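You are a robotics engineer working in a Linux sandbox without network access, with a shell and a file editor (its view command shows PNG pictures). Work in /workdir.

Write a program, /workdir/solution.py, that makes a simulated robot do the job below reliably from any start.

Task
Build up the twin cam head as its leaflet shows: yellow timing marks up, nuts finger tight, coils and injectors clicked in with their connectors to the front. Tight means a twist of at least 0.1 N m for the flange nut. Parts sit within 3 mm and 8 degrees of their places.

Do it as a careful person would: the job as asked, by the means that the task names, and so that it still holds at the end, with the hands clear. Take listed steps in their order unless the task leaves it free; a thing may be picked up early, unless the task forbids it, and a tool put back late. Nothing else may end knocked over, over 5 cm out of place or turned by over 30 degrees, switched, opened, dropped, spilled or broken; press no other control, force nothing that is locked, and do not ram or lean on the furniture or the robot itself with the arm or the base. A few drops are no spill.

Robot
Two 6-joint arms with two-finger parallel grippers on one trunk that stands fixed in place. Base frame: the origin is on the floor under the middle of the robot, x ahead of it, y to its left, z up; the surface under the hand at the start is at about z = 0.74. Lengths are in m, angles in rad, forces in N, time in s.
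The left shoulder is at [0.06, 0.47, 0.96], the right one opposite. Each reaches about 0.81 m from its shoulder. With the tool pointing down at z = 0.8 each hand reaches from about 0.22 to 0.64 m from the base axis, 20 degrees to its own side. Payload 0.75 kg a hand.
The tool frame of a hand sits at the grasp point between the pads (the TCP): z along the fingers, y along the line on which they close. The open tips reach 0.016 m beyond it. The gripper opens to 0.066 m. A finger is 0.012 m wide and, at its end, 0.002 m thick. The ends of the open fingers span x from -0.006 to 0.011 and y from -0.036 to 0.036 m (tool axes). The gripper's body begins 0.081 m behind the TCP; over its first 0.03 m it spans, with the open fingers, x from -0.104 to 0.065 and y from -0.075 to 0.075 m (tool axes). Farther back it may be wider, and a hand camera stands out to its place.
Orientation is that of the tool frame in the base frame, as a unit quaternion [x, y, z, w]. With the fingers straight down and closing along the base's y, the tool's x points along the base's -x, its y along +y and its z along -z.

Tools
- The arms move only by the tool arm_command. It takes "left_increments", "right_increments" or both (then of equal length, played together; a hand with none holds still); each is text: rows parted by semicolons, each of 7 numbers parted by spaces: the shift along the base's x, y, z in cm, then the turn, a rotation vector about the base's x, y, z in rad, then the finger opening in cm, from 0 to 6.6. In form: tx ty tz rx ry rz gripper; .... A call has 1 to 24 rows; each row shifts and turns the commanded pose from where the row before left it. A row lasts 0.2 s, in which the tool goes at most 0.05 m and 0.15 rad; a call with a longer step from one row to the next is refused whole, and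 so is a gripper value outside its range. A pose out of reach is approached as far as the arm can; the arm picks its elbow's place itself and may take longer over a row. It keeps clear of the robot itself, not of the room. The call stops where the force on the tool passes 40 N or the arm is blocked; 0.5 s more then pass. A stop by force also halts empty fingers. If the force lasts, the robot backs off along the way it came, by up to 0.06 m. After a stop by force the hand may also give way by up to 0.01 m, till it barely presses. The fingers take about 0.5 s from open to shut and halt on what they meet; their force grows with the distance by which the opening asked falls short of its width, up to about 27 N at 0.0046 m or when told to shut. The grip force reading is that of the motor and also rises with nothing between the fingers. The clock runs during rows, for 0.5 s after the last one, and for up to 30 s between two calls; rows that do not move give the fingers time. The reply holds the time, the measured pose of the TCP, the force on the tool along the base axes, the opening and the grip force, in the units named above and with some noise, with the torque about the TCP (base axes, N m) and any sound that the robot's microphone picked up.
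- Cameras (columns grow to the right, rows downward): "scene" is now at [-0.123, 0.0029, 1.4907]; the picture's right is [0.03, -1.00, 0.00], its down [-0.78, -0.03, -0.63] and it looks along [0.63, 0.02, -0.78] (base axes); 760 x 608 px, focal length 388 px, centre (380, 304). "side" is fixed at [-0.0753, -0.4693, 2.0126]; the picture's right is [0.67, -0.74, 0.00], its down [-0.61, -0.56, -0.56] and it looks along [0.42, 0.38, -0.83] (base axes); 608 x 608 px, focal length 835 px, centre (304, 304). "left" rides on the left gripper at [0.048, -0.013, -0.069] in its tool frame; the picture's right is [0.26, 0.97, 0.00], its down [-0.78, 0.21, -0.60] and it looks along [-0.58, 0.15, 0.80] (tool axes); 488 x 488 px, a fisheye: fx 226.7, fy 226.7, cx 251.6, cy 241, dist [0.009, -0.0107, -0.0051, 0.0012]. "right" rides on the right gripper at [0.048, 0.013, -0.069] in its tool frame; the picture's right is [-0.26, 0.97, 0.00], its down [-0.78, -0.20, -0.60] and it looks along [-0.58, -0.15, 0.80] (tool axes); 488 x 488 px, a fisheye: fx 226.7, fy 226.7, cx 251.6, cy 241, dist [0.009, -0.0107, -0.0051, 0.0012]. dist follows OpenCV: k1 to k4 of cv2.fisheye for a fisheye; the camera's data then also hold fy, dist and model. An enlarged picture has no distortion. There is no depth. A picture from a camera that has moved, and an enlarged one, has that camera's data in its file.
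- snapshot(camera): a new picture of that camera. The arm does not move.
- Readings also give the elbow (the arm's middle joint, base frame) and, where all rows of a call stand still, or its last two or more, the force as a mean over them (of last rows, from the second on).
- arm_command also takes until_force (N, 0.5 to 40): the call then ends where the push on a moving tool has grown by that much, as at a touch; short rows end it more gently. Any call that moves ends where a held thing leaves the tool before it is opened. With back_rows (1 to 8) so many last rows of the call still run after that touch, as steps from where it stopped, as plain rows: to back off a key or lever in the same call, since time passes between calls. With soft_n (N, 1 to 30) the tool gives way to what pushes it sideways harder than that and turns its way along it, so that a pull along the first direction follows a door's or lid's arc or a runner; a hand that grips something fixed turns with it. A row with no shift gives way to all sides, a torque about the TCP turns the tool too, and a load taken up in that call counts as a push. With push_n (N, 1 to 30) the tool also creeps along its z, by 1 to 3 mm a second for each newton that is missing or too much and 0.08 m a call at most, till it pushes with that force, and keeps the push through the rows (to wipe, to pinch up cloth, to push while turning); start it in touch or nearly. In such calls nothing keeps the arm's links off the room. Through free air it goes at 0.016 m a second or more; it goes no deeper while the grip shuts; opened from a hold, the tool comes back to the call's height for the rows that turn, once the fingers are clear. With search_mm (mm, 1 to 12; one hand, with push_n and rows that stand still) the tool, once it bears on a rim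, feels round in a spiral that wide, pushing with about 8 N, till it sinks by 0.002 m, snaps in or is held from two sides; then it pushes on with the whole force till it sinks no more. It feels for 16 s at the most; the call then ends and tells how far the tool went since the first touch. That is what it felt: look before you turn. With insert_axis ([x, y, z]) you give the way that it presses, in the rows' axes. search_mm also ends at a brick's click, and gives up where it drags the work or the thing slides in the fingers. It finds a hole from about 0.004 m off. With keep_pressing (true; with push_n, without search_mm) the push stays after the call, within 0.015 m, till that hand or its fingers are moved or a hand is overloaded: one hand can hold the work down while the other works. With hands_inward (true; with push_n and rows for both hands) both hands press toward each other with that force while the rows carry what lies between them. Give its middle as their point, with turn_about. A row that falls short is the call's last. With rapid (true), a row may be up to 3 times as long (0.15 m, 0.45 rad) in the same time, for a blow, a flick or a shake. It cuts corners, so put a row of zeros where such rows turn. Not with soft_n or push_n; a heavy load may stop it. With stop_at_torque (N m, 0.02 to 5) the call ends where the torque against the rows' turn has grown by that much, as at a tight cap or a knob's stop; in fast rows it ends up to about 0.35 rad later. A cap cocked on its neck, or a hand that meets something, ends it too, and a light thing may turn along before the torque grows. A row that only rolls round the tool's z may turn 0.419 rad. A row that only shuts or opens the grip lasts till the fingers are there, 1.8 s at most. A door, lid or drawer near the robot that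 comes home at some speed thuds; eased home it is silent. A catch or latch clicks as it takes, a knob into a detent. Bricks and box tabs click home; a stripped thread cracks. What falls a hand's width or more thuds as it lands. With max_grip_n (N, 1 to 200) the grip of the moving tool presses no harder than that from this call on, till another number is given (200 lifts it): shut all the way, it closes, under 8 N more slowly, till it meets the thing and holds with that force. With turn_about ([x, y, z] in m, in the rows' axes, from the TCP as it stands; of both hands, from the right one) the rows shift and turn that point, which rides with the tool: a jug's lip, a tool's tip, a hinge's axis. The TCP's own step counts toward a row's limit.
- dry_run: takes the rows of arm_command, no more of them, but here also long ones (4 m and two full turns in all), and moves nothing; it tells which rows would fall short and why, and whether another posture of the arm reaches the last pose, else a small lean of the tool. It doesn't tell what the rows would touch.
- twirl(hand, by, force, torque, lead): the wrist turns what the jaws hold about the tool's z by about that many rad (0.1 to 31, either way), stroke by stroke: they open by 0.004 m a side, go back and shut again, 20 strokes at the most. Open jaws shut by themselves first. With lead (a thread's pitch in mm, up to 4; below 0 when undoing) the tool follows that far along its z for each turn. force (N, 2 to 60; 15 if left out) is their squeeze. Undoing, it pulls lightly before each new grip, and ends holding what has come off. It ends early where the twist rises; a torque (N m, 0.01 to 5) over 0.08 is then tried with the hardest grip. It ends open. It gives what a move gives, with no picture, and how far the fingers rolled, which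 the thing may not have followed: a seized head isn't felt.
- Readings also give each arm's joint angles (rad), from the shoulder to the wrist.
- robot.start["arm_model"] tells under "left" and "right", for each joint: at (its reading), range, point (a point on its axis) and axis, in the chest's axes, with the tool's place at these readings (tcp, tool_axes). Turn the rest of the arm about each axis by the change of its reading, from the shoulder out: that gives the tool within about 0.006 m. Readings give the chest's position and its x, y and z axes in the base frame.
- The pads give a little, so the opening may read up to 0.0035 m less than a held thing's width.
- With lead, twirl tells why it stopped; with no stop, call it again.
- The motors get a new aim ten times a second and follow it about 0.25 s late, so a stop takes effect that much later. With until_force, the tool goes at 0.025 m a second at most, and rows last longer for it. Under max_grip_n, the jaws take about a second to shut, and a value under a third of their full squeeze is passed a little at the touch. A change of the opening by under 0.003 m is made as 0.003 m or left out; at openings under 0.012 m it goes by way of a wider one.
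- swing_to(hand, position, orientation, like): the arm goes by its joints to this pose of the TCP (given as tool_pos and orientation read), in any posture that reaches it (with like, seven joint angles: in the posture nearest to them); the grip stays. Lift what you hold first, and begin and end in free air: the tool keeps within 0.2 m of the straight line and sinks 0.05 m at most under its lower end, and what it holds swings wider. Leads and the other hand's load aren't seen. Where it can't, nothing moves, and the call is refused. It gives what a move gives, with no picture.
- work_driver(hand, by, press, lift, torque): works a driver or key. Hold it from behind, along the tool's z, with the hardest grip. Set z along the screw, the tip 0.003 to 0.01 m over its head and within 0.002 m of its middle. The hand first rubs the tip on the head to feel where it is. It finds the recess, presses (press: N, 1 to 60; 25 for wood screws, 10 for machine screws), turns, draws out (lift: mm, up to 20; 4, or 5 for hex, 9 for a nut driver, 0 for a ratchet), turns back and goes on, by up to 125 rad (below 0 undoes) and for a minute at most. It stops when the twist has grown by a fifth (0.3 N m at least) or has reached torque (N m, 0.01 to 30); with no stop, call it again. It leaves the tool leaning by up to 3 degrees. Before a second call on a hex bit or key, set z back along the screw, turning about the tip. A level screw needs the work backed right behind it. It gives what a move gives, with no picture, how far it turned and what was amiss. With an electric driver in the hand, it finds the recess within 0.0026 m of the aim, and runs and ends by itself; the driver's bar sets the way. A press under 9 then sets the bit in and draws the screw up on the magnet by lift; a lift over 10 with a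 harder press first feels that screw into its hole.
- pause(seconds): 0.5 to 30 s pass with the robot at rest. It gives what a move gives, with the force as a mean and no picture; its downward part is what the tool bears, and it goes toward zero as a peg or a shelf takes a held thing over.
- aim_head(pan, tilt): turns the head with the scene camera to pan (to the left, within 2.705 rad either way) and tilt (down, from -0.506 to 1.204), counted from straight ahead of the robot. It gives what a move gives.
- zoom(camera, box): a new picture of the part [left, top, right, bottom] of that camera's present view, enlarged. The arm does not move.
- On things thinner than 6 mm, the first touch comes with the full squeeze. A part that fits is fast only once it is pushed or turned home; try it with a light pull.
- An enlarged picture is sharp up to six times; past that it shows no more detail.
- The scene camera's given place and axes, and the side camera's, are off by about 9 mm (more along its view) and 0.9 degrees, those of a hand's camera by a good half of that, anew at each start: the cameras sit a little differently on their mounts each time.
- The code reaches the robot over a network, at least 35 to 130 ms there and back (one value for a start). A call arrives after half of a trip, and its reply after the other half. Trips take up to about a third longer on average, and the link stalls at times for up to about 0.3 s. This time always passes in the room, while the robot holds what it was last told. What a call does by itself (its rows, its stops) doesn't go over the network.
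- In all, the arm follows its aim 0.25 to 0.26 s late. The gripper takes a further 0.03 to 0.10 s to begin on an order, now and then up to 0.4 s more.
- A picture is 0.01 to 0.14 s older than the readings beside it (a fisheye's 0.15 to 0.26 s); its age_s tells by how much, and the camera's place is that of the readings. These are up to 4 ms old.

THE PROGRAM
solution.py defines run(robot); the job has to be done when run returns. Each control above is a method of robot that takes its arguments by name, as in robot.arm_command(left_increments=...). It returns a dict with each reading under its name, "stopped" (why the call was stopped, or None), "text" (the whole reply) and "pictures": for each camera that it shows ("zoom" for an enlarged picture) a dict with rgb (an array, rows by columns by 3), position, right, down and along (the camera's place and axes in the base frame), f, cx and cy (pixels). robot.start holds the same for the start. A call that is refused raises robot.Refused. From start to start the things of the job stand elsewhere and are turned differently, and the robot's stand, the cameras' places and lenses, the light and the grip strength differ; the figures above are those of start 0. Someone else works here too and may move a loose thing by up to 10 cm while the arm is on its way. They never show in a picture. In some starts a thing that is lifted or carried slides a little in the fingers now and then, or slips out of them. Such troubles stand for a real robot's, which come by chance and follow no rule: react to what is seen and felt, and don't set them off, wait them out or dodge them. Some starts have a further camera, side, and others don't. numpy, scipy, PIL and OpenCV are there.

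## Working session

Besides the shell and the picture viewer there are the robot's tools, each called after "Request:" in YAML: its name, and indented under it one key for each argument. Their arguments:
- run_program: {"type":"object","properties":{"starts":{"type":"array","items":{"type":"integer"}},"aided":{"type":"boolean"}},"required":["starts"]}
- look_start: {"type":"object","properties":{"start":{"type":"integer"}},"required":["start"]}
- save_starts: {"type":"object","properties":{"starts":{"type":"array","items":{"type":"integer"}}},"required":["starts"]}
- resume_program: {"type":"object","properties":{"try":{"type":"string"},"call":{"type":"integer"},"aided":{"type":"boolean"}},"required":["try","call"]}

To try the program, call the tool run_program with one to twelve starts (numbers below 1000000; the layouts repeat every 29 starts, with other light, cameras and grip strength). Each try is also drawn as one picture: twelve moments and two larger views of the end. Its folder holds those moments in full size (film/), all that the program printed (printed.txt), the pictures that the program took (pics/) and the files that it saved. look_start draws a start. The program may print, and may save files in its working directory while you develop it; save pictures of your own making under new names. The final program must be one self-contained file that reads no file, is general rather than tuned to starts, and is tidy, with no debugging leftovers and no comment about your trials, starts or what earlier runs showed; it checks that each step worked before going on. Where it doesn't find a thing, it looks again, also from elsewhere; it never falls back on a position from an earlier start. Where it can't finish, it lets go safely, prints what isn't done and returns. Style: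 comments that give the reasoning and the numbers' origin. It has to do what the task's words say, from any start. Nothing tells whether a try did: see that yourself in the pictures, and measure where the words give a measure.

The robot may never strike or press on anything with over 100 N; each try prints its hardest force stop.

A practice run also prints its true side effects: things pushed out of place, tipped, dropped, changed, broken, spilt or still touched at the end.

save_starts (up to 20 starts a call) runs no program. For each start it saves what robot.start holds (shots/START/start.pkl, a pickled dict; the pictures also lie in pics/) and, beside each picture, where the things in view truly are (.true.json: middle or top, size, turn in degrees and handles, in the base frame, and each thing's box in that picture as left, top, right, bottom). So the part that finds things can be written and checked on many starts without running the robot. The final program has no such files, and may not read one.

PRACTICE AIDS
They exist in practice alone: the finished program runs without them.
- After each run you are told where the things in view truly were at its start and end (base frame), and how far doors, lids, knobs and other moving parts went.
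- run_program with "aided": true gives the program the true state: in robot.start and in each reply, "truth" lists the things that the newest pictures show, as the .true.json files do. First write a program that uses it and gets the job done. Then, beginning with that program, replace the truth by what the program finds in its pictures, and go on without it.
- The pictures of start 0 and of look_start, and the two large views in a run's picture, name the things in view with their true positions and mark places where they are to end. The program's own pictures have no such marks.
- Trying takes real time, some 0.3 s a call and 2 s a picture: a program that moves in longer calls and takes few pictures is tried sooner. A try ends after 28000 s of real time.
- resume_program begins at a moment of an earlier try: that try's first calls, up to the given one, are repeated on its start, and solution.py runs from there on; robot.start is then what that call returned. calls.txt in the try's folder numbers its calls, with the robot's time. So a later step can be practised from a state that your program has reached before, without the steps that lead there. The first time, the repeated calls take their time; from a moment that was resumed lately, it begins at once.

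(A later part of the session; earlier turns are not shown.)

```bash
cd /workdir && cat src/g_survey.py src/h_parts.py
```

```text
# ---------------------------------------------------------------- finding things on the bench

class Plan:
    """A view redrawn from straight above, on level planes at any height, as a field of edge directions.
    `weigh` tells how much the edges count at given points."""

    def __init__(self, view, middle, reach, step, weigh=lambda points: 1):
        self.view, self.middle, self.step, self.weigh = view, np.array([*middle[:2], 0.0]), step, weigh
        self.size = cv2.getOptimalDFTSize(int(2 * reach / step))
        line = (np.arange(self.size) - self.size // 2) * step
        self.points = self.middle + np.dstack([*np.meshgrid(line, line), np.zeros((self.size, self.size))])
        pixel = np.linalg.norm(self.middle + BENCH * Z - view.camera.world[:3, 3]) / view.f
        self.image = cv2.GaussianBlur(view.smooth, (0, 0), max(0.3, 0.35 * step / pixel))
        self.spectra = {}

    def spectrum(self, level):
        if level not in self.spectra:
            points = self.points + level * Z
            pixels = self.view.project(points)
            field = edge_field(sample(self.image, pixels), 0.9)
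            self.spectra[level] = fft2((field[..., 0] + 1j * field[..., 1]) * self.view.contains(pixels) * self.weigh(points))
        return self.spectra[level]

    def scores(self, bodies):
        """How well the bodies, which stand at the plan's middle, show at each of its points.  An edge
        is drawn into the nearest of a few levels, so that perspective holds all over the plan."""
        eye, layer = self.view.camera.world[:3, 3], 6 * self.step
        edges = [Edges(self.view, body, bodies) for body in bodies]
        points, directions = (np.vstack(part) for part in zip(*[edge_points(e.body, self.view, e.rows) for e in edges]))
        levels = BENCH + layer * np.round((points[:, 2:] - BENCH) / layer)
        flat, ahead = (eye + (p - eye) * (levels - eye[2]) / (p[:, 2:] - eye[2]) for p in (points, points + directions))
        across = (ahead - flat) @ (-1j, 1, 0)
        weights = np.concatenate([e.rows[:, 6] for e in edges]) * across ** 2 / np.maximum(np.abs(across), 1e-6)
        cells = np.round((flat - self.middle)[:, 1::-1] / self.step).astype(int) % self.size
        total = 0
        for level in np.unique(levels):
            stencil, chosen = np.zeros((self.size, self.size), np.complex64), levels[:, 0] == level
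            np.add.at(stencil, tuple(cells[chosen].T), weights[chosen])
            total = total + self.spectrum(level) * np.conj(fft2(stencil))
        return ifft2(total).real / np.abs(weights).sum()

    def candidates(self, bodies, rests, count):
        """The likeliest poses of the first body, which the others ride on, with their scores.
        `rests` are the ways that it may stand, as poses on the bench under the origin."""
        scores = []
        for rest in rests:
            bodies[0].T = shift(*self.middle) @ rest
            scores.append(self.scores(bodies))
        best, which = np.max(scores, 0), np.argmax(scores, 0)
        peaks = np.argwhere(best == cv2.dilate(best, np.ones((7, 7), np.uint8)))
        peaks = sorted(map(tuple, peaks), key=lambda cell: -best[cell])[:count]
        return [(best[cell], shift(*self.points[cell]) @ rests[which[cell]]) for cell in peaks]


def standing(step, period=360, rest=shift(z=BENCH)):
    """A pose on the bench, turned in steps of so many degrees; those that face the robot come first."""
    return [turn(angle * DEG * Z) @ rest for angle in sorted(np.arange(-period / 2, period / 2, step), key=abs)]


def level_doubts(T, across, round, up=0.01, tilt=0.0, roll=np.zeros(3)):
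    """The doubts, in its own axes, of a thing at T that mainly slides and turns on the bench, and may roll."""
    axes, tilt = block_diag(T[:3, :3], T[:3, :3]), max(tilt, 0.002 * up)
    return axes.T @ as_covariance([across, across, up, tilt, tilt, round]) @ axes + as_covariance((0, 0, 0, *roll))


def proposals(plans, bodies, rests, others, count, area=None, highest=0):
    """The likeliest poses of the first body, which the others ride on.  One that would lie inside or behind other
    things is drawn along the line of sight till it lies on them, but no higher than that.  Places out of the
    hands' reach or outside the area (a point and a distance) are passed over."""
    first, eye, found = bodies[0], plans[0].view.camera.world[:3, 3], []
    for _, first.T in sorted((c for plan in plans for c in plan.candidates(bodies, rests, 16 * count)), key=lambda c: -c[0]):
        points = skin(first)
        ray = eye - points.mean(0)
        for rise in np.outer(np.arange(0, highest + 1, 2), ray / ray[2]):
            middle = points.mean(0) + rise
            if not hidden(middle[None], eye, others)[0] and clearance(points + rise, others, 0, bench=False) > -2.5:
                if (NEAREST < middle[0] < FARTHEST and (not area or np.linalg.norm((middle - area[0])[:2]) < area[1])
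                        and all(np.linalg.norm(middle - p) > 6 for p, _ in found)):
                    found.append((middle, shift(*rise) @ first.T))
                break
        if len(found) == count:
            break
    return [T for _, T in found]


Trial = namedtuple("Trial", "quality evidence T askew")


def try_pose(views, bodies, T, others, *doubts):
    """Fit the first body to the views, from that pose on.  The evidence also grows with the edges' length,
    and so tells the side with more to see from the plain one."""
    bodies[0].T = T
    fit = Fit(views, bodies, {bodies[0]: level_doubts(T, 3, 0.1, *doubts)}, others, (4, 2.5, 1.5, 1, 1))
    return Trial(fit.quality(), fit.quality() * fit.votes()[0], bodies[0].T, False)


def locate(plans, bodies, rests, others, count=5, up=0.01, area=None):
    """Put the first body, which the others ride on, where the plans' views show them best, and tell how well."""
    views = [plan.view for plan in plans]
    trials = [try_pose(views, bodies, T, others, up) for T in proposals(plans, bodies, rests, others, count, area)]
    best = max(trials, key=lambda trial: trial.quality, default=Trial(0, 0, bodies[0].T, False))
    bodies[0].T = best.T
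    return best.quality


def recognise(view, part, guess, askew, others):
    """The best pose near this guess for a part that may have fallen.  Each of its rolls gets a chance, and
    a level guess is given up only where a tilt shows clearly better."""
    best, roll = Trial(0, 0, guess, askew), 0.15 * part.axis
    for tilt in (0.1 * askew, 0.1, 0.1):
        for T in [best.T @ S for S in part.rolls]:
            trial = try_pose([view], [part], T, others, 0.01, 0.05 * best.askew, roll)
            trial = trial._replace(askew=best.askew, evidence=trial.evidence * (1 if part.agrees(view) else 0.7))
            best = max(best, trial, key=lambda trial: trial.evidence)
        part.T = best.T
        cast_about(view, [part], part, level_doubts(part.T, 3, 0.08, 5 * tilt, tilt), others, blurs=(6, 4, 2))
        trial = try_pose([view], [part], part.T, others, 30 * tilt, tilt, roll)
        if trial.quality > best.quality + 0.1 * (tilt and not best.askew):
            part.ground(view)
            best = trial._replace(T=part.T, askew=tilt > 0)
        if tilt and best.quality < 0.35:        # there is nothing to it
            break
    part.T = best.T
    # The few edges of a mostly hidden thing are too easily found in anything else.
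    bare = len(Edges(view, part, [part, *others]).rows) / max(len(Edges(view, part, [part]).rows), 1)
    return best._replace(quality=best.quality * min(1, 0.5 + bare) - 0.05 * best.askew)


class Scene:
    """The head's camera.  Its given place is some mm and a degree off, till the kit has put that right."""

    DOUBTS = [9, 9, 12] + [0.9 * DEG] * 3

    def __init__(self, robot, pan, tilt):
        self.robot = robot
        robot.aim_head(pan=pan, tilt=tilt)
        picture = robot.snapshot(camera="scene")["pictures"]["scene"]
        self.given = camera_pose(picture)
        self.camera = Body("scene camera", self.given)
        self.wide = View(picture, self.camera)
        self.earlier = self.latest = None       # overviews: from when all places were known, and the last one
        self.change = None                      # where they differ

    def view(self, middle, reach):
        """An enlarged picture that reaches so far to either side of that point."""
        middle = np.array(middle, float)
        ends = self.wide.project(middle + np.outer((-reach, reach), Y))
        return zoom(self.robot, "scene", self.wide, self.wide.project(middle), np.clip(np.ptp(ends[:, 0]), 110, 600))

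    def tiles(self):
        """Three pictures of all the bench that the hands reach, with the points that they are centred on."""
        return [(self.view((520, y, BENCH + 30), 300), (520, y)) for y in (380, 0, -380)]

    def compare(self):
        """Take a new overview, and mark where it differs from the earlier one by more than the grain."""
        self.latest = self.view((480, 50, BENCH), 560)
        before, now = (cv2.GaussianBlur(view.smooth, (0, 0), 0.8) + 10 for view in (self.earlier or self.latest, self.latest))
        differs = np.abs(now * np.median(before / now, (0, 1)) - before).max(2) > 16
        self.change = cv2.dilate(differs.astype(np.float32), np.ones((5, 5)))

    def changed(self, points):
        return sample(self.change, self.latest.project(points))[..., 0]

    def patches(self):
        """The middle and the half width of each patch of change, as if it lay on the bench."""
        boxes = cv2.connectedComponentsWithStats(cv2.dilate(self.change, np.ones((5, 5))).astype(np.uint8))[2][1:]
        for left, top, width, height, _ in boxes[boxes[:, 4] > 170]:       # a nut makes some 350 pixels
            corners = self.latest.on_level(list(itertools.product((left, left + width), (top, top + height))), BENCH + 10)
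            yield corners.mean(0), np.ptp(corners, axis=0).max() / 2

    def level(self, views, fixtures, bodies):
        """Correct the camera, and the fixtures with it, so that these stand flat on the bench."""
        for fixture in fixtures:
            flat = pose((*fixture.T[:2, 3], BENCH), rot(yaw_of(fixture.T) * Z))
            if len(fixtures) == 1:
                self.camera.T = flat @ inv(fixture.T) @ self.camera.T
            fixture.T = flat
        free = {self.camera: self.DOUBTS} | dict.fromkeys(fixtures, [30, 30, 0, 0, 0, 0.1])
        return Fit(views, bodies, free, doubts=(7, 5, 3, 2, 1.5, 1, 1), ties={self.camera: self.given}).quality()


# ---------------------------------------------------------------- the loose parts

def hold(point, tilt, azimuth=0.0):
    """The hand's pose with the lowest spot of its pads at that point."""
    return pose(point, aim(azimuth * DEG, tilt * DEG)) @ shift(x=-4 * np.clip(tilt / 25, -1, 1))


def spins(count):
    return [turn(2 * np.pi * k / count * Z) for k in range(count)]


def tipped(*degrees, axis=X):
    return [turn(angle * DEG * axis) for angle in degrees]


def flip(z):
    """End for end, about that height."""
    return shift(z=2 * z) @ turn(np.pi * Y)


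class Part(Body):
    """A loose thing, with the grasps (poses of the hand in its frame) to fetch it and to fit it."""

    turns = spins(1)        # those that leave it looking the same
    axis = Z                # about which it may roll when it lies on its side
    weight = 0.0            # in N, where the joints feel it
    height = 0.0            # of the middle of its top over its origin
    pitch = 0.0             # by which its y rises when it lies on the bench
    stage_yaw = 0.0         # how it is put down for the left hand
    lying = (2, 2, 0.3, 0.003, 0.003, 0.05)        # doubts about its pose before it is picked up
    gripped = (1, 0.5, 1, 0.02, 0.04, 0.03)        # and in the fingers
    plain = 0.6             # the least share of its edges that shows when it is there
    fetch = []
    # For when it has fallen: the turns that lay it down, its rolls about its length that look much alike,
    # the leans (in degrees) at which it may be let go, and the height at which it is then gripped.
    falls, rolls, leans, waist = [], spins(1), (0,), 0.0
    slants = []             # the turns with which it may lean on something
    swerve = 360            # the range of turns on the bench, in degrees, in which it is then looked for
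    narrower = 0            # by how much less than to take it the fingers open to put it down
    socket = None           # its place in the stand, if it can't stand on the bench
    placed = False          # whether it has been let go at its seat
    fallen = False          # whether it has dropped or toppled since it was last seen
    askew = False           # whether it rests on something else than the flat bench

    def __init__(self, T=np.eye(4), parent=None):
        super().__init__(self.name, T, self.shape, parent)
        points = self.shape.rows[:, :3]
        self.middle = (points.min(0) + points.max(0)) / 2
        self.reach = np.linalg.norm(points - self.middle, axis=1).max()
        self.home = self.world      # where it was last picked up
        self.origin = self.centre   # where its middle was when the bench was last pictured
        self.misses = []            # where a hand has come for it in vain

    @property
    def centre(self):
        return apply(self.world, self.middle)

    @property
    def top(self):
        return apply(self.world, self.height * Z)

    def on_bench(self, T, spot=(0, 0)):
        """Turned like T, with its middle over that spot and its lowest corner on the bench."""
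        T = shift(*spot, 0) @ shift(*-apply(T, self.middle)) @ T
        return shift(z=BENCH - apply(T, self.shape.corners)[:, 2].min()) @ T

    def missed(self):
        """How often a hand has come in vain to where it is now believed to lie."""
        return sum(np.linalg.norm(self.centre - place) < 15 for place in self.misses)

    def attitudes(self):
        """The ways in which it may have come to rest, each as poses at all turns on the bench, and whether it
        then leans on something.  The turns are so close that its ends are off by under 2 mm."""
        step = min(15, 200 / self.reach)
        upright = standing(step, self.swerve, self.on_bench(turn(azimuth_of(self.T) * Z) @ turn(self.pitch * X)))
        return [(upright, False)] * (self.socket is None) + [
            (standing(step, 360, self.on_bench(T)), askew) for turns, askew in ((self.falls, False), (self.slants, True)) for T in turns]

    def doubts(self, eye):
        """How far it may lie from its believed pose.  Off the bench, the scene camera's eye has left its distance open."""
        raised = self.T[2, 3] - self.on_bench(self.T)[2, 3] > 4 and np.linalg.norm(self.centre - self.origin) > 15
        if lean_of(self.T) < 0.3 and not (self.askew or raised):
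            return as_covariance(self.lying)
        ray = np.r_[unit(eye - self.centre) @ self.T[:3, :3], 0, 0, 0] * (8 if self.askew or raised else 0)
        return level_doubts(self.T, 2.5, 0.08, 0.5 + self.reach / 80, 0.1 if self.askew else 0.03, 0.1 * self.axis) + np.outer(ray, ray)

    def ground(self, view):
        """A picture tells little of distance: a pose that reaches into the bench is drawn back along the line of sight."""
        deep, ray = BENCH - 1 - apply(self.T, self.shape.corners)[:, 2].min(), view.camera.world[:3, 3] - self.centre
        self.T = shift(*ray / ray[2] * max(deep, 0)) @ self.T

    def agrees(self, view):
        """Whether its colours in this view fit its pose."""
        return True

    def keel(self, grasp):
        """The frame, in its own, whose y is the axis about which this grasp can right it."""
        return turn(azimuth_of(grasp) * Z)

    def righting_grasps(self):
        """Fingers closing level across its waist, at any tilt."""
        up = self.T[2, :3]
        frames = spins(12) if abs(up[2]) > 0.9 else [turn(np.arctan2(up[1], up[0]) * Z) @ S for S in spins(2)]
        return [frame @ pose(self.waist * Z, aim(0, tilt * DEG)) @ shift(z=self.widths[0] / 8)
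                for frame in frames for tilt in range(-176, 180, 6)]


class Tappet(Part):
    name, shape, turns, widths, opening = "tappet", tappet_shape(), spins(24), (27.9,), 38
    height = TAPPET_HEIGHT
    lying, gripped, plain = (1.5, 1.5, 0.3, 0.005, 0.005, 0.001), (1, 1, 1, 0.04, 0.04, 0.001), 0.55
    falls, rolls, leans, waist = tipped(90), [np.eye(4), flip(12)], (0, 10, 20, 90), 12.0
    slants, swerve = tipped(20, 45, 70), 15
    fetch = [hold((0, 0, 12), tilt) for tilt in (0, 10, 20, 30)]
    fit = [hold((0, 0, 15), tilt) for tilt in range(10, 46, 5)]


def shaft_grasp(tilt, lean, way):
    """Across the coloured band, the fingers tipped round the shaft and leaning that way along it."""
    along = unit((np.tan(tilt * DEG), way * np.tan(lean * DEG), -1))
    closing = way * unit(np.cross(Y, along))
    return pose((0, 2, 0), np.c_[np.cross(closing, along), closing, along]) @ shift(z=7)


class Camshaft(Part):
    name, shape, widths, opening, weight = "camshaft", camshaft_shape(), (21,), 34, 6.0
    height, axis = 10.5, Y
    pitch = 4 * DEG         # it lies on its sprocket and its last cam
    rolls, leans, swerve = [turn(angle * DEG * Y) for angle in range(0, 360, 20)], range(0, 121, 10), 100
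    slants = tipped(-12, 16)
    lying, gripped, plain = (2, 2, 1, 0.01, 0.08, 0.02), (1, 1, 1, 0.04, 0.04, 0.02), 0.55
    fetch = [shaft_grasp(tilt, lean, 1) for tilt in (46, 41, 36) for lean in (0, 5, 10)]
    fit = [shaft_grasp(tilt, lean, -1) for tilt in (40, 36, 32, 28) for lean in (0, 5, 10)]

    def agrees(self, view):
        """Whether the timing mark is at its place.  It is the sprocket's one bright tooth, 12 degrees wide;
        the others only glint.  Glare may bleach it, so its hue is no help."""
        angles = np.arange(-180, 180, 2) * DEG
        radials = np.c_[np.sin(angles), 0 * angles, np.cos(angles)]
        rim = apply(self.world, 122 * Y + 29 * radials)
        pixels = view.project(rim)
        facing = np.sum(unit(view.camera.world[:3, 3] - rim) * (radials @ self.world[:3, :3].T), 1) * view.contains(pixels)
        bright = minimum_filter1d(view.colours(pixels)[:, :2].mean(1) * (facing > 0.35), 4, mode="wrap")
        if bright.max() > 100:
            return bright[np.abs(angles) < 14 * DEG].max() > 0.9 * bright.max()
        return facing[angles == 0][0] < 0.55

    def keel(self, grasp):
        return np.eye(4)

    def righting_grasps(self):
        return [turn(tilt * DEG * Y) @ shaft_grasp(0, lean, way) for tilt in range(0, 360, 6) for lean in (0, 15) for way in (-1, 1)]


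class Bridge(Part):
    name, shape, turns, widths, opening, weight = "bridge", bridge_shape(), spins(2), (18,), 32, 1.0
    height, stage_yaw, axis = BRIDGE_HEIGHT, -30 * DEG, np.zeros(3)
    lying, gripped, plain = (2.5, 2.5, 0.5, 0.003, 0.003, 0.03), (1, 0.5, 1, 0.02, 0.04, 0.015), 0.7
    fetch = [hold((x, 0, 6), tilt) for x in (0, 20, -20) for tilt in (0, 10, 20, 30)]
    fit = [hold((x, 0, 8), tilt) for x in (0, -10, -20) for tilt in range(10, 47, 6)]
    rolls = [shift(z=9) @ turn(k * 90 * DEG * X) @ shift(z=-9) for k in range(4)]
    # Its section is square, so from 35 degrees it drops back; the lower finger then has little room.
    leans, narrower, swerve = (0, 35, 90, 125, 180), 8, 180
    slants = tipped(12, 28, axis=Y)

    def keel(self, grasp):
        return turn(90 * DEG * Z)

    def righting_grasps(self):
        return [roll @ S @ hold((x, 0, 7), tilt) for roll in self.rolls for S in self.turns
                for x in (0, 24, -24, 68, -68) for tilt in (0, 15, 30)]


def nut_grasp(tilt):
    return hold((tilt / 28, 0, 4.5), tilt)


class Nut(Part):
    name, shape, turns, widths, opening = "nut", nut_shape(), spins(6), (NUT_FLATS, 15), 26
    height, stage_yaw = NUT_HEIGHT, -30 * DEG
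    # The camera sees a held nut edge on, which tells less of its distance and tilt than is known from the grasp.
    lying, gripped, plain = (2, 2, 0.3, 0.003, 0.003, 0.1), (0.3, 0.4, 1, 0.008, 0.005, 0.02), 0.55
    falls, rolls, leans, waist = tipped(100, 180), spins(12)[:2], (0, 10, 20, 30, 100), 7.0
    slants, swerve = tipped(30, 65, 140), 60
    fetch = [hold((0, 0, 5.5), tilt) for tilt in (0, 10, 20, 30)]


class Injector(Part):
    name, shape, widths, opening = "injector", injector_shape(), (17.4,), 28
    lying, gripped = (1.5, 1.5, 1, 0.02, 0.02, 0.05), (1, 0.5, 1, 0.03, 0.03, 0.03)
    length, depth = INJECTOR_LENGTH, 16.0       # how deep its tip goes in
    falls, rolls, leans, waist = tipped(90, -90), [S @ F for S in spins(8) for F in (np.eye(4), flip(-29))], (0, 90), -43.0
    slants = tipped(70, 110, 50, 130, 25)
    # With steeper fingers the camera would miss its tip.
    fit = [hold((0, 0, -25), tilt, azimuth) for azimuth in (0, -12, 12) for tilt in range(25, 46, 5)]


class Coil(Part):
    name, shape, widths, opening = "coil", coil_shape(), (21, 29.5), 43
    lying, gripped = Injector.lying, Injector.gripped
    length, depth = COIL_LENGTH, 59.5
    falls, rolls, leans, waist = tipped(88), spins(8), (0, 88), -58.0
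    slants = tipped(72, 104, 54, 122, 30)
    fit = [hold((0, 0, -14), tilt) for tilt in range(25, 51, 5)]
```

```bash
cd /workdir && cat exp/base.py exp/full.py exp/drops.py exp/drops2.py; cat lg.sh lg3.sh
```

```text
def draw(view,fit,scale=1.5):
    im=cv2.resize(view.rgb,None,fx=scale,fy=scale,interpolation=cv2.INTER_CUBIC)
    for e in fit.edges:
        if e.view is not view: continue
        for p,a,o,s in zip(e.pixels,e.along,e.offset,e.strength):
            c=(0,255,0) if abs(o)<1 and s>0.15 else (255,0,255)
            p1=((p+0.5-a*1.2)*scale-0.5)*16; p2=((p+0.5+a*1.2)*scale-0.5)*16
            cv2.line(im,tuple(np.round(p1).astype(int)),tuple(np.round(p2).astype(int)),c,1,cv2.LINE_AA,4)
    return im
NSHOW=[0]; DUMP=(); CELL=[None]
def show(fit,tag):
    vs=list(dict.fromkeys(e.view for e in fit.edges)); NSHOW[0]+=1; log('  [v%03d]'%NSHOW[0],end='')
    if vs and DUMP and tag in DUMP:
        v=vs[-1]; b=[e.body for e in fit.edges if e.body.name==tag and e.body in fit.free]
        if b: pickle.dump(dict(pic=dict(rgb=v.rgb,f=v.f,cx=v.centre[0],cy=v.centre[1],dist=v.dist,model='fisheye' if v.dist is not None else ''),cam=v.camera.world,part=b[0].world,
            fingers=[f.world for a in (CELL[0].left,CELL[0].right) for f in a.fingers]),open('d%03d_%s.pkl'%(NSHOW[0],tag),'wb'))
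    if vs: cv2.imwrite('v%03d_%s.jpg'%(NSHOW[0],tag),np.hstack([draw(v,fit,732/v.rgb.shape[0])[:730] for v in vs])[...,::-1])
def six(d): return np.r_[d[:3],d[3:]/DEG].round(2)
def nut_truth(c,arm,at):
    if 'truth' not in c.robot.start: return ''
    at=apply(shift(595,125,740)@inv(c.head.T),at)
    tr=[t for t in c.robot.snapshot(camera=arm.side).get('truth',[]) if 'flange nut' in t['name']]
    if not tr: return None
    t=min(tr,key=lambda t:np.linalg.norm(np.array(t['centre'])*1000-at)); return np.array(t['centre'])*1000-at,t['tilt'],t['yaw']
def film(c,tag,at,reach=120):
    v=c.scene.view(at,reach); NSHOW[0]+=1; cv2.imwrite('v%03d_%s.jpg'%(NSHOW[0],tag),v.rgb[...,::-1])
def whole(c,first=0,last=99,skip=()):
    CELL[0]=c; bad=[]
    for k,s in enumerate(c.steps()):
        if first<=k<=last and k not in skip:
            try: c.do(*s)
            except Trouble as t:
                print('FAILED',k,t); log('FAILED',k,t); bad.append(k)
                if len(bad)>1 or 8<=k<=11: break
            checkpoint(c,'s%02d'%k)
    c.leave(); film(c,'end',c.head.T[:3,3]+100*Z,170); print('ALL DONE' if not bad else 'NOT DONE',bad)
def truth_of(c,part):
    if 'truth' not in c.robot.start: return ''
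    at=apply(shift(595,125,740)@inv(c.head.T),part.centre); key={'camshaft':'camshaft','tappet':'tappet','bridge':'bridge','nut':'flange nut'}.get(part.name,part.name)
    r=c.robot.snapshot(camera='scene'); NSHOW[0]+=1; cv2.imwrite('v%03d_trouble.jpg'%NSHOW[0],np.asarray(r['pictures']['scene']['rgb'])[...,::-1])
    tr=sorted([t for t in r.get('truth',[]) if key in t['name']],key=lambda t:np.linalg.norm(np.array(t['centre'])*1000-at))[:2]
    return 'v%03d'%NSHOW[0],at.round(),[(np.array(t['centre'])*1000,t['tilt'],t['yaw']) for t in tr]
def experiment(robot):
    c=Job(robot); c.survey(); c.calibrate(); checkpoint(c,'cal'); whole(c)
RND=np.random.default_rng(); _pick=Cell.pick; DROPS={'tappet':3,'camshaft':3,'bridge':2,'nut':3,'injector':2,'coil':2}
def _p(self,arm,part,grasp):
    _pick(self,arm,part,grasp)
    n=getattr(part,'drops',0)
    if DROPS[part.name]>0 and n<(2 if part.name=='camshaft' else 1) and RND.random()<0.6+0.4*(part.socket is not None):
        DROPS[part.name]-=1; part.drops=n+1
        T=shift(z=RND.uniform(0,12))@arm.hand.T
        if part.name in('tappet','nut') and RND.random()<0.8:
            for a in RND.permutation([60,-60,50,-50,40]):
                U=shift(z=8)@T@turn(a*DEG*Y)
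                if self.merit(arm,U,30,self.others(),0)>0.1: T=U; break
        arm.go(T,pace=10,free=False); log('DROP',part.name,'call',self.robot.n); checkpoint(self,'drop%d'%self.robot.n)
        arm.grip(arm.width+RND.uniform(4,9)); arm.grip(0)
        log('did not drop')
Cell.pick=_p
def _rd(self,nut,*a): pass
Job.run_down=_rd
def experiment(robot):
    c=Job(robot); c.survey(); c.calibrate(); checkpoint(c,'cal'); whole(c)
RND=np.random.default_rng(); _pick=Cell.pick
def _p(self,arm,part,grasp):
    _pick(self,arm,part,grasp)
    if arm.held and not getattr(part,'drops',0):
        part.drops=1; T=shift(z=RND.uniform(0,25))@arm.hand.T
        if RND.random()<0.5: T=shift(*(RND.uniform(0.1,1)*np.array((-150,-150,0))),)@shift(z=RND.uniform(20,60))@T
        arm.go(T,pace=10,free=False); log('DROP',part.name,'call',self.robot.n); checkpoint(self,'drop%d'%self.robot.n)
        arm.grip(arm.width+RND.uniform(3,6)); arm.grip(0)
        log('did not drop')
Cell.pick=_p
def experiment(robot):
    c=Job(robot); c.survey(); c.calibrate(); checkpoint(c,'cal'); whole(c,16,19)
#!/bin/bash
# lg.sh RUN : compact log
grep -v "candidate" runs/$1/log.txt | sed 's/np.float64//g; s/np.True_/T/g; s/np.False_/F/g; s/array//g' | cut -c1-135 | awk '/^  stroke [0-9].*back/{printf "%s/%s/%s ",$2,$4,$6; next}{print}' | cut -c1-240
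#!/bin/bash
# lg3.sh RUN PATTERN LINES [WIDTH]: log from the first line matching PATTERN
sed -n "/$2/,\$p" runs/$1/log.txt | sed 's/np.float64//g; s/np.True_/T/g; s/np.False_/F/g; s/array//g; s/  */ /g' | cut -c1-${4:-150} | head -$3
```

```bash
cd /workdir && cat src/e_arm.py
```

```text
class Calibration:
    """Where the hand truly is at given joint readings.  Nearly all of the error lies in the six
    joints' zeros, the arm's foot and the gripper's seat; these are learnt from the hand's pictures.

    The hand's frame lies midway between the middles of the fingertips, with the tool's axes."""

    DOUBTS = np.r_[np.array([2, 1.5, 2, 4, 3, 3]) * DEG, 13, 13, 5, np.array([0.4, 0.4, 1.2]) * DEG,
                   5, 5, 5, np.full(3, 1.2 * DEG)]
    REST = as_covariance([0.4] * 3 + [0.2 * DEG] * 3)      # what these 18 numbers leave unexplained
    TIPS = shift(5.5, 0, 15.5)

    def __init__(self, kinematics):
        self.kinematics = kinematics
        self.errors, self.covariance = np.zeros(18), np.diag(self.DOUBTS ** 2)
        self.sightings = []

    def parts(self):
        middle = pose((550, 0, 850))        # turning the foot about the work keeps its errors apart
        return middle @ from_six(self.errors[6:12]) @ inv(middle), self.TIPS @ from_six(self.errors[12:])

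    def predict(self, q):
        """The hand's pose, and how it changes (in its own axes) with each of the errors."""
        foot, seat = self.parts()
        tool, points, axes = self.kinematics.chain(q + self.errors[:6])
        T = foot @ tool @ seat
        points = apply(foot, np.vstack([points, [(550, 0, 850)] * 3]))
        axes = np.vstack([axes @ foot[:3, :3].T, np.eye(3)])
        R = T[:3, :3]
        turns = np.hstack([np.cross(axes, T[:3, 3] - points) @ R, axes @ R])
        return T, np.vstack([turns[:6], np.hstack([R, np.zeros((3, 3))]), turns[6:], np.eye(6)]).T

    def joints_for(self, hand, near):
        foot, seat = self.parts()
        q = self.kinematics.inverse(inv(foot) @ hand @ inv(seat), near + self.errors[:6])
        return None if q is None else q - self.errors[:6]

    def doubt(self, q):
        slopes = self.predict(q)[1]
        return slopes @ self.covariance @ slopes.T + self.REST

    def learn(self, q, hand, covariance):
        if len(self.sightings) >= 60:       # the most alike one goes, so that many postures keep their say
            del self.sightings[np.argmin([np.linalg.norm(s[0] - q) for s in self.sightings])]
        self.sightings.append((q, hand, np.linalg.inv(covariance + self.REST)))
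        for k in range(4 if len(self.sightings) < 8 else 1):
            normal, pull = np.diag(self.DOUBTS ** -2.0), -self.errors / self.DOUBTS ** 2
            for q, hand, weight in self.sightings:
                T, slopes = self.predict(q)
                miss = to_six(inv(T) @ hand)
                if k or len(self.sightings) >= 8:       # a picture that was misread loses its say
                    weight = weight / (1 + miss @ weight @ miss / 20)
                normal += slopes.T @ weight @ slopes
                pull += slopes.T @ weight @ miss
            self.covariance = np.linalg.inv(normal)
            self.errors = self.errors + self.covariance @ pull


class Trouble(Exception):
    """A step did not work out."""


class Drive:
    """The command of an arm's joints, and where it leaves them.

    Each joint is a spring with dry friction: it rests until its command has crossed a band whose
    middle is offset by the arm's weight.  The numbers come from a few hundred small test moves."""

    STIFFNESS = np.array([43, 265, 227, 37, 37, 10.4]) * 1000.0     # N mm per rad
    # The sag per mm of lever of the elbow, the wrist and the tool; the friction grows with it.
    SAG = np.array([[0, 13.7, 0, 0, 0, 0], [0, 24, 24.7, 0, 0, 0], [0, 12.3, 12.7, 0, 17, 0]]) * 1e-6
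    BAND, GROWTH = np.array([4.6, 1.4, 4.7, 1.7, 1.4, 5]) / 1000, np.array([0, 0.565, 0.33, 0, 0.4, 0])
    # Every shift lands a little off.  So does every turn, and that error stays till the next turn.
    SHIFT_SCATTER, TURN_SCATTER = 0.35, 0.003

    def __init__(self, kinematics, q):
        self.kinematics, self.load = kinematics, 0.0
        self.stray, self.scale = np.zeros(3), np.ones(6)
        self.covariance = np.diag(np.r_[np.zeros(9), 0.2, 0.05, 0.1, 0.2, 0.2, 0.1] ** 2)      # command, stray, scale
        self.lose(q)

    def slack(self, q):
        """The middle and the half width of each joint's band."""
        T, points, axes = self.kinematics.chain(q)
        levers = [np.sum(axes * np.cross(p - points, -Z), 1) for p in (points[2], points[4], T[:3, 3])]
        sag = -np.sum(self.SAG * levers, 0) - self.load * levers[2] / self.STIFFNESS
        return sag, (self.BAND + self.GROWTH * np.abs(sag)) * self.scale

    def strain(self, q):
        """The torque of the arm's weight and its load on the shoulder, in N m."""
        return -self.slack(q)[0][1] * self.STIFFNESS[1] / 1000

    def to_joints(self, q):
        return np.linalg.inv(self.kinematics.jacobian(q)[1])

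    def lead(self, q):
        """How far each joint's command lies from the middle of its band."""
        return self.command + self.to_joints(q)[:, 3:] @ self.stray - q - self.slack(q)[0]

    def forget(self, part, covariance):
        self.covariance[part], self.covariance[:, part] = 0, 0
        self.covariance[part, part] = covariance

    def lose(self, q):
        """The robot has changed the command by itself."""
        sag, band = self.slack(q)
        self.command = q + sag
        self.forget(slice(6), np.diag((2 * band + 0.005) ** 2))

    def carry(self, load, q):
        before = self.slack(q)[0]
        self.load = load
        self.covariance[:6, :6] += np.diag((0.3 * (self.slack(q)[0] - before)) ** 2)

    def sent(self, command, turned):
        self.covariance[:6, :6] += np.diag(0.0002 ** 2 + (0.003 * (command - self.command)) ** 2)
        self.command = command
        if turned:
            self.stray = np.zeros(3)
            self.forget(slice(6, 9), np.eye(3) * self.TURN_SCATTER ** 2)

    def learn(self, q, ways):
        """In free air every joint rests within its band, and one that has just crept along a known
        way (1 or -1) rests at its edge."""
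        band, to_joints, lead = self.slack(q)[1], self.to_joints(q), self.lead(q)
        ways = np.where((ways == 0) & (np.abs(lead) > band), np.sign(lead), ways)
        used = np.flatnonzero(ways)
        slopes = np.c_[np.eye(6), to_joints[:, 3:], -np.diag(ways * band / self.scale)][used]
        noise = self.SHIFT_SCATTER ** 2 * to_joints[used, :3] @ to_joints[used, :3].T + 0.001 ** 2 * np.eye(len(used))
        gain = self.covariance @ slopes.T @ np.linalg.inv(slopes @ self.covariance @ slopes.T + noise)
        change = gain @ (ways * band - lead)[used]
        self.covariance -= gain @ slopes @ self.covariance
        self.command, self.stray = self.command + change[:6], self.stray + change[6:9]
        self.scale = np.clip(self.scale + change[9:], 0.6, 1.5)


class Arm:
    """One arm with its gripper and camera."""

    def __init__(self, robot, side):
        self.robot, self.side, start = robot, side, robot.start
        chest = pose(np.array(start["chest position"]) * 1000, squared(np.array(start["chest axes"]).T))
        self.kinematics = Kinematics(start["arm_model"][side], chest)
        self.calibration = Calibration(self.kinematics)
        self.hand = Body("hand", np.eye(4))
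        self.fingers = [Body("finger", np.eye(4), finger_shape(s), self.hand) for s in (-1, 1)]
        self.rest, self.rest_at = np.zeros(6), np.zeros(3)
        self.heard = ""         # the sounds since this was last cleared
        self.read(start)
        self.drive = Drive(self.kinematics, self.q)
        seen = start["pictures"][side]
        self.camera = Body("camera", inv(self.hand.T) @ camera_pose(seen), parent=self.hand)
        self.opening = min(self.width, 66.0)
        self.held = None
        self.random = np.random.default_rng(0)

    # -- where it is

    def read(self, reply):
        side = self.side
        self.reply = reply
        self.heard += str(reply.get("heard") or "")
        self.width = reply[side + "_gripper_width"] * 1000
        self.force = np.array(reply[side + "_force"], float)
        for s, finger in zip((-1, 1), self.fingers):
            finger.T = shift(0, s * self.width / 2, 0)
        # The joint readings come in steps of 0.1 degree; the tool's position is ten times finer.
        q = np.array(reply[side + "_joint angles"])[JOINTS]
        tool = pose(np.array(reply[side + "_tool_pos"]) * 1000, Rotation.from_quat(reply[side + "_orientation"]).as_matrix())
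        T, J = self.kinematics.jacobian(q)
        weighted = J.T * np.repeat([(0.0006 / 0.08) ** 2, 1], 3)
        self.q = q + np.linalg.solve(weighted @ J + np.eye(6), weighted @ difference(tool, T))
        T = self.calibration.predict(self.q)[0]
        self.hand.T = T @ from_six(self.rest_near(T))

    def rest_near(self, T):
        """What the last picture showed beyond the calibration holds only near where it was taken."""
        return self.rest * np.exp(-(np.linalg.norm(T[:3, 3] - self.rest_at) / 120) ** 2)

    def seen(self, covariance):
        """A picture has just put the hand where it truly is."""
        if covariance is not None:
            self.calibration.learn(self.q, self.hand.T.copy(), covariance)
        self.rest = to_six(inv(self.calibration.predict(self.q)[0]) @ self.hand.T)
        self.rest_at = self.hand.T[:3, 3].copy()

    def joints_for(self, hand, near=None):
        return self.calibration.joints_for(hand @ inv(from_six(self.rest_near(hand))), self.q if near is None else near)

    # -- moving

    def play(self, steps, command, hold=2, opening=None, **options):
        """Send these steps of the commanded pose, which end at that command of the joints.  Given
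        an opening, the fingers go there first."""
        rows = [np.r_[s[:3] / 10, s[3:]] for s in steps] + [np.zeros(6)] * hold
        if opening is not None:
            self.opening, rows = opening, [np.zeros(6)] + rows
        short = False
        for first in range(0, len(rows), 24):
            text = ";".join(" ".join(f"{v:.5f}" for v in (*row, self.opening / 10)) for row in rows[first:first + 24])
            self.read(self.robot.arm_command(**{self.side + "_increments": text}, **options))
            if self.held and self.width < min(self.held.widths) - 4.5:
                self.lost()
            if self.reply["stopped"]:
                log('   STOPPED', self.reply["stopped"], self.force)
                self.drive.lose(self.q)
                return False
            short |= "out of reach" in self.reply["text"]
        self.drive.sent(command, np.abs(rows)[:, 3:].sum() > 0.01)
        if short:
            log('   SHORT')
            self.drive.lose(self.q)
        return True

    def lost(self):
        part, self.held = self.held, None
        part.attach(None)
        log('   LOST', part.name, six(to_six(part.T)), self.reply["stopped"], self.reply.get("heard"), 't', self.reply['t'])
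        if not part.placed:         # it lies about where it came from, or else below
            near = np.linalg.norm((part.T - part.home)[:2, 3]) < 60
            part.T, part.fallen = part.home if near else part.on_bench(part.T, part.centre[:2]), True
        self.drive.carry(0.0, self.q)
        self.drive.lose(self.q)
        raise Trouble(f"the {part.name} slipped out of the fingers")

    def steps_through(self, commands, longest=49):
        poses = [self.kinematics.forward(c) for c in commands]
        steps = []
        for before, after in zip(poses, poses[1:]):
            step = difference(after, before)
            n = int(max(np.linalg.norm(step[:3]) / longest, np.linalg.norm(step[3:]) / 0.148)) + 1
            steps += [step / n] * n
        return steps

    def spared(self, poses):
        """Under a camshaft the shoulder stalls when it has to rise against more than 10.4 N m.  Beyond
        9.8 N m it is kept from rising, and the elbow and wrist do the lifting by rolling the shaft."""
        def rolled(angle):
            return T @ self.held.T @ turn(angle * Y) @ inv(self.held.T)

        def shoulder(angle):
            found = self.joints_for(rolled(angle), q)
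            return np.inf if found is None else found[1]

        q, roll, result = self.q, 0.0, []
        for k, T in enumerate(poses + poses[-1:] * 30):
            spare = 9.8 - self.drive.strain(q)
            if k >= len(poses) and (roll == 0 or spare < 0):
                break
            highest = q[1] - (0.008 + 0.016 * spare) * (spare > 0)
            low, roll = max(0.0, roll - 0.06), roll + 0.3
            if shoulder(low) >= highest:
                roll = low
            while roll - low > 1e-5:
                middle = (low + roll) / 2
                low, roll = (low, middle) if shoulder(middle) >= highest else (middle, roll)
            result.append(rolled(roll))
            q = self.joints_for(result[-1], q)
            if q is None:
                break
        return result

    def follow(self, poses, free=True, push=np.zeros(6), longest=49, **options):
        """Take the hand through these poses, one a row, with a steady push (N and N mm) if asked.
        Each joint's slack is taken up as it sets off or turns back."""
        drive, path = self.drive, [self.q]
        commands, lead = [drive.command], drive.lead(self.q)
        poses = self.spared(poses) if drive.load > 3 else poses
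        for T in poses:
            q = self.joints_for(T, path[-1])
            if q is None and T is not poses[-1]:        # as when it sets off from the very end of its reach
                continue
            if q is None or np.abs(q - path[-1]).max() > 0.9:
                raise Trouble(f"the {self.side} arm does not reach {T[:3, 3].round()}")
            sag, band = drive.slack(q)
            lead = np.clip(np.clip(lead, -band, band) + band * (q - path[-1]) / 0.001, -band, band)
            commands.append(q + sag + lead + self.kinematics.jacobian(q)[1].T @ push / drive.STIFFNESS)
            path.append(q)
        done = self.play(self.steps_through(commands, longest), commands[-1], **options)
        if free and not done:
            raise Trouble(f"the {self.side} arm was stopped on its way")
        if free:                # a fast joint overshoots its edge
            gentle = np.abs(np.diff(path, axis=0)).max() < 0.03
            drive.learn(self.q, np.sign(lead) * (gentle & (np.sign(lead) * (self.q - path[0]) > 0.003) & (np.abs(lead) >= band)))
        return done

    def go(self, *goals, pace=30.0, **options):
        """Straight from goal to goal at so many mm a row, easing in and out.  Under a load a jerk
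        shows as a force, and the stop that follows would let the arm sag, so it goes slower then."""
        poses, before, pace = [], self.hand.T, min(pace, 13 if self.drive.load else pace)
        for goal in goals:
            way = difference(goal, before)
            rows = max(np.linalg.norm(way[:3]) / pace, np.linalg.norm(way[3:]) / min(0.11, pace / 150))
            n = int(np.ceil(rows + 1.5)) if rows > 0.3 else 1
            pacing = np.minimum(np.minimum(np.arange(n, 0, -1) / 3, np.arange(1, n + 1) / 2), 1)
            poses += [moved(before, way * s) for s in np.cumsum(pacing) / pacing.sum()]
            before = goal
        return self.follow(poses, longest=49 if self.drive.load > 3 else min(49, 1.6 * pace), **options)

    def orbit(self, start, point, angle, drop=0.0, **options):
        """Swing the hand from that pose round the vertical through a point."""
        n = int(abs(angle) / 0.125) + 2
        pacing = np.minimum(np.minimum(np.arange(n, 0, -1), np.arange(1, n + 1)) / 2, 1)
        return self.follow([shift(z=-drop * s) @ about(point, angle * s) @ start for s in np.cumsum(pacing) / pacing.sum()], **options)

    def slide(self, points, by, upright=0.5, pace=6.0, free=True, **options):
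        """Shift these points of the hand by rows that don't turn, as they land the most precisely.
        Each row is the one of many that is expected to miss least, given the scatter and the slack;
        a miss in height counts `upright` times as much as one across."""
        drive, points = self.drive, np.reshape(points, (-1, 3))
        by = np.broadcast_to(by, points.shape)
        n = max(1, int(np.ceil(np.linalg.norm(by.mean(0)) / pace)))
        q, before, command, lead, steps = self.q, self.q, drive.command, drive.lead(self.q), []
        start = apply(self.calibration.predict(q)[0], points)
        band, to_joints = drive.slack(q)[1], drive.to_joints(q)
        errors = self.random.multivariate_normal(np.zeros(9), drive.covariance[:9, :9], 24, check_valid="ignore")
        scatter = errors[:, :6] + np.c_[self.random.normal(0, drive.SHIFT_SCATTER, (24, 3)), errors[:, 6:]] @ to_joints.T
        scatter = np.vstack([scatter, -scatter])[:, None]
        weights = np.tile((1, 1, upright), len(points)) / np.sqrt(len(points))
        for k in range(1, n + 1):
            T, slopes = self.calibration.predict(q)
            wanted = start + by * k / n - apply(T, points)
            effect = np.vstack([T[:3, :3] @ (slopes[:3, :6] + np.cross(slopes[3:, :6].T, p).T) for p in points])
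            to_joints, step = drive.to_joints(command)[:, :3], wanted.mean(0)
            for spread in (8, 3, 1.2, 0.5):
                tries = np.vstack([step, step + self.random.normal(0, spread, (200, 3))])
                total = lead + scatter + tries @ to_joints.T
                misses = ((total - np.clip(total, -band, band)) @ effect.T - wanted.ravel()) * weights
                step = tries[np.argmin(np.sum(misses ** 2, 2).mean(0) + 0.001 * np.sum((tries - wanted.mean(0)) ** 2, 1))]
            total = lead + to_joints @ step
            lead = np.clip(total, -band, band)
            q = q + total - lead
            command = self.kinematics.inverse(shift(*step) @ self.kinematics.forward(command), command)
            if command is None:
                raise Trouble(f"the {self.side} arm is at the end of its reach")
            steps.append(np.r_[step, 0, 0, 0])
        done = self.play(steps, command, **options)
        note(slide=(by.mean(0), (apply(self.calibration.predict(q)[0], points) - start).mean(0), (apply(self.calibration.predict(self.q)[0], points) - start).mean(0), free))
        if done and free:
            drive.learn(self.q, np.sign(self.q - before) * (np.abs(self.q - before) > 0.002))
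        return done

    def sink(self, points, goals, within, above=0.0, back=Z, tries=10):
        """Bring these points of the hand down to a little above their goals and that near across.
        The way is corrected while going down, since joints that keep their way are the most exact."""
        for _ in range(tries):
            misses = np.reshape(goals - apply(self.hand.T, points), (-1, 3))
            across = misses - np.outer(misses @ back, back)
            height, off = -np.max(misses @ back) - above, np.linalg.norm(across.mean(0))
            if off < within and -1.0 < height < 1.3:
                return True
            rise = -max(height * 0.6, min(height, 2.5)) if height > 0.5 else 0.5 - height + 2.5 * (off > within)
            if not self.slide(points, across + rise * back):
                break
        return False

    def press(self, point, down, round=0.0, over=None):
        """Push down at a point of the hand with so many N, and sideways in a circle with so many.  Given
        a pose, the hand is drawn back over it.  A plain shift would skid outwards, as the wrist gives way
        more than the shoulder; and of what the shoulder and elbow are asked, four fifths arrive."""
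        q = self.q if over is None else self.joints_for(shift(z=self.hand.T[2, 3] - over[2, 3]) @ over)
        q = self.q if q is None else q
        drive, (T, J) = self.drive, self.kinematics.jacobian(q)
        (sag, band), lever = drive.slack(q), apply(self.hand.T, point) - self.hand.T[:3, 3] + T[:3, :3] @ Calibration.TIPS[:3, 3]
        angles = np.arange(9) * np.pi / 4 if round else []
        commands = [drive.command]
        for force in [(0, 0, -down / 2), *[(round * np.cos(a), round * np.sin(a), -down) for a in angles], (0, 0, -down)]:
            spring = J.T @ np.r_[force, np.cross(lever, force)] / drive.STIFFNESS / (1, 0.8, 0.8, 1, 1, 1)
            commands.append(q + sag + spring + np.clip(5 * spring, -band, band))
        return self.play(self.steps_through(commands), commands[-1])

    def snap_in(self, point, forces):
        """Push down harder and harder till a snap is heard, then ease off."""
        start = self.hand.T
        for force in forces:
            if "snap" not in self.heard:
                self.press(point, force, over=start)
                log('   press', force, six(difference(self.hand.T, start)), self.force, self.heard)
        self.press(point, 1, over=start)

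    def bear(self, load):
        """Stand still with the joints' springs carrying so many N at the fingers, and no more."""
        self.drive.carry(load, self.q)
        commands = [self.drive.command, self.q + self.drive.slack(self.q)[0]]
        return self.play(self.steps_through(commands), commands[-1])

    def grip(self, opening, **options):
        return self.play([], self.drive.command, opening=opening, **options)

    # -- looking

    def snapshot(self):
        """The picture is a quarter of a second old, so the arm must have come to rest first."""
        self.read(self.robot.pause(seconds=0.5))
        return View(self.robot.snapshot(camera=self.side)["pictures"][self.side], self.camera)

    def zoom(self, view, middle, span):
        return zoom(self.robot, self.side, view, middle, span)


def camera_pose(picture):
    axes = np.array([picture["right"], picture["down"], picture["along"]]).T
    return pose(np.array(picture["position"]) * 1000, squared(axes))


def zoom(robot, name, view, middle, span):
    """An enlarged picture, so many pixels of the view wide, round that pixel."""
    half = np.array([1, view.size[1] / view.size[0]]) * span / 2
    middle = np.clip(middle, half, view.size - half)
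    box = [float(v) for v in np.r_[middle - half, middle + half]]
    return View(robot.zoom(camera=name, box=box)["pictures"]["zoom"], view.camera)
```

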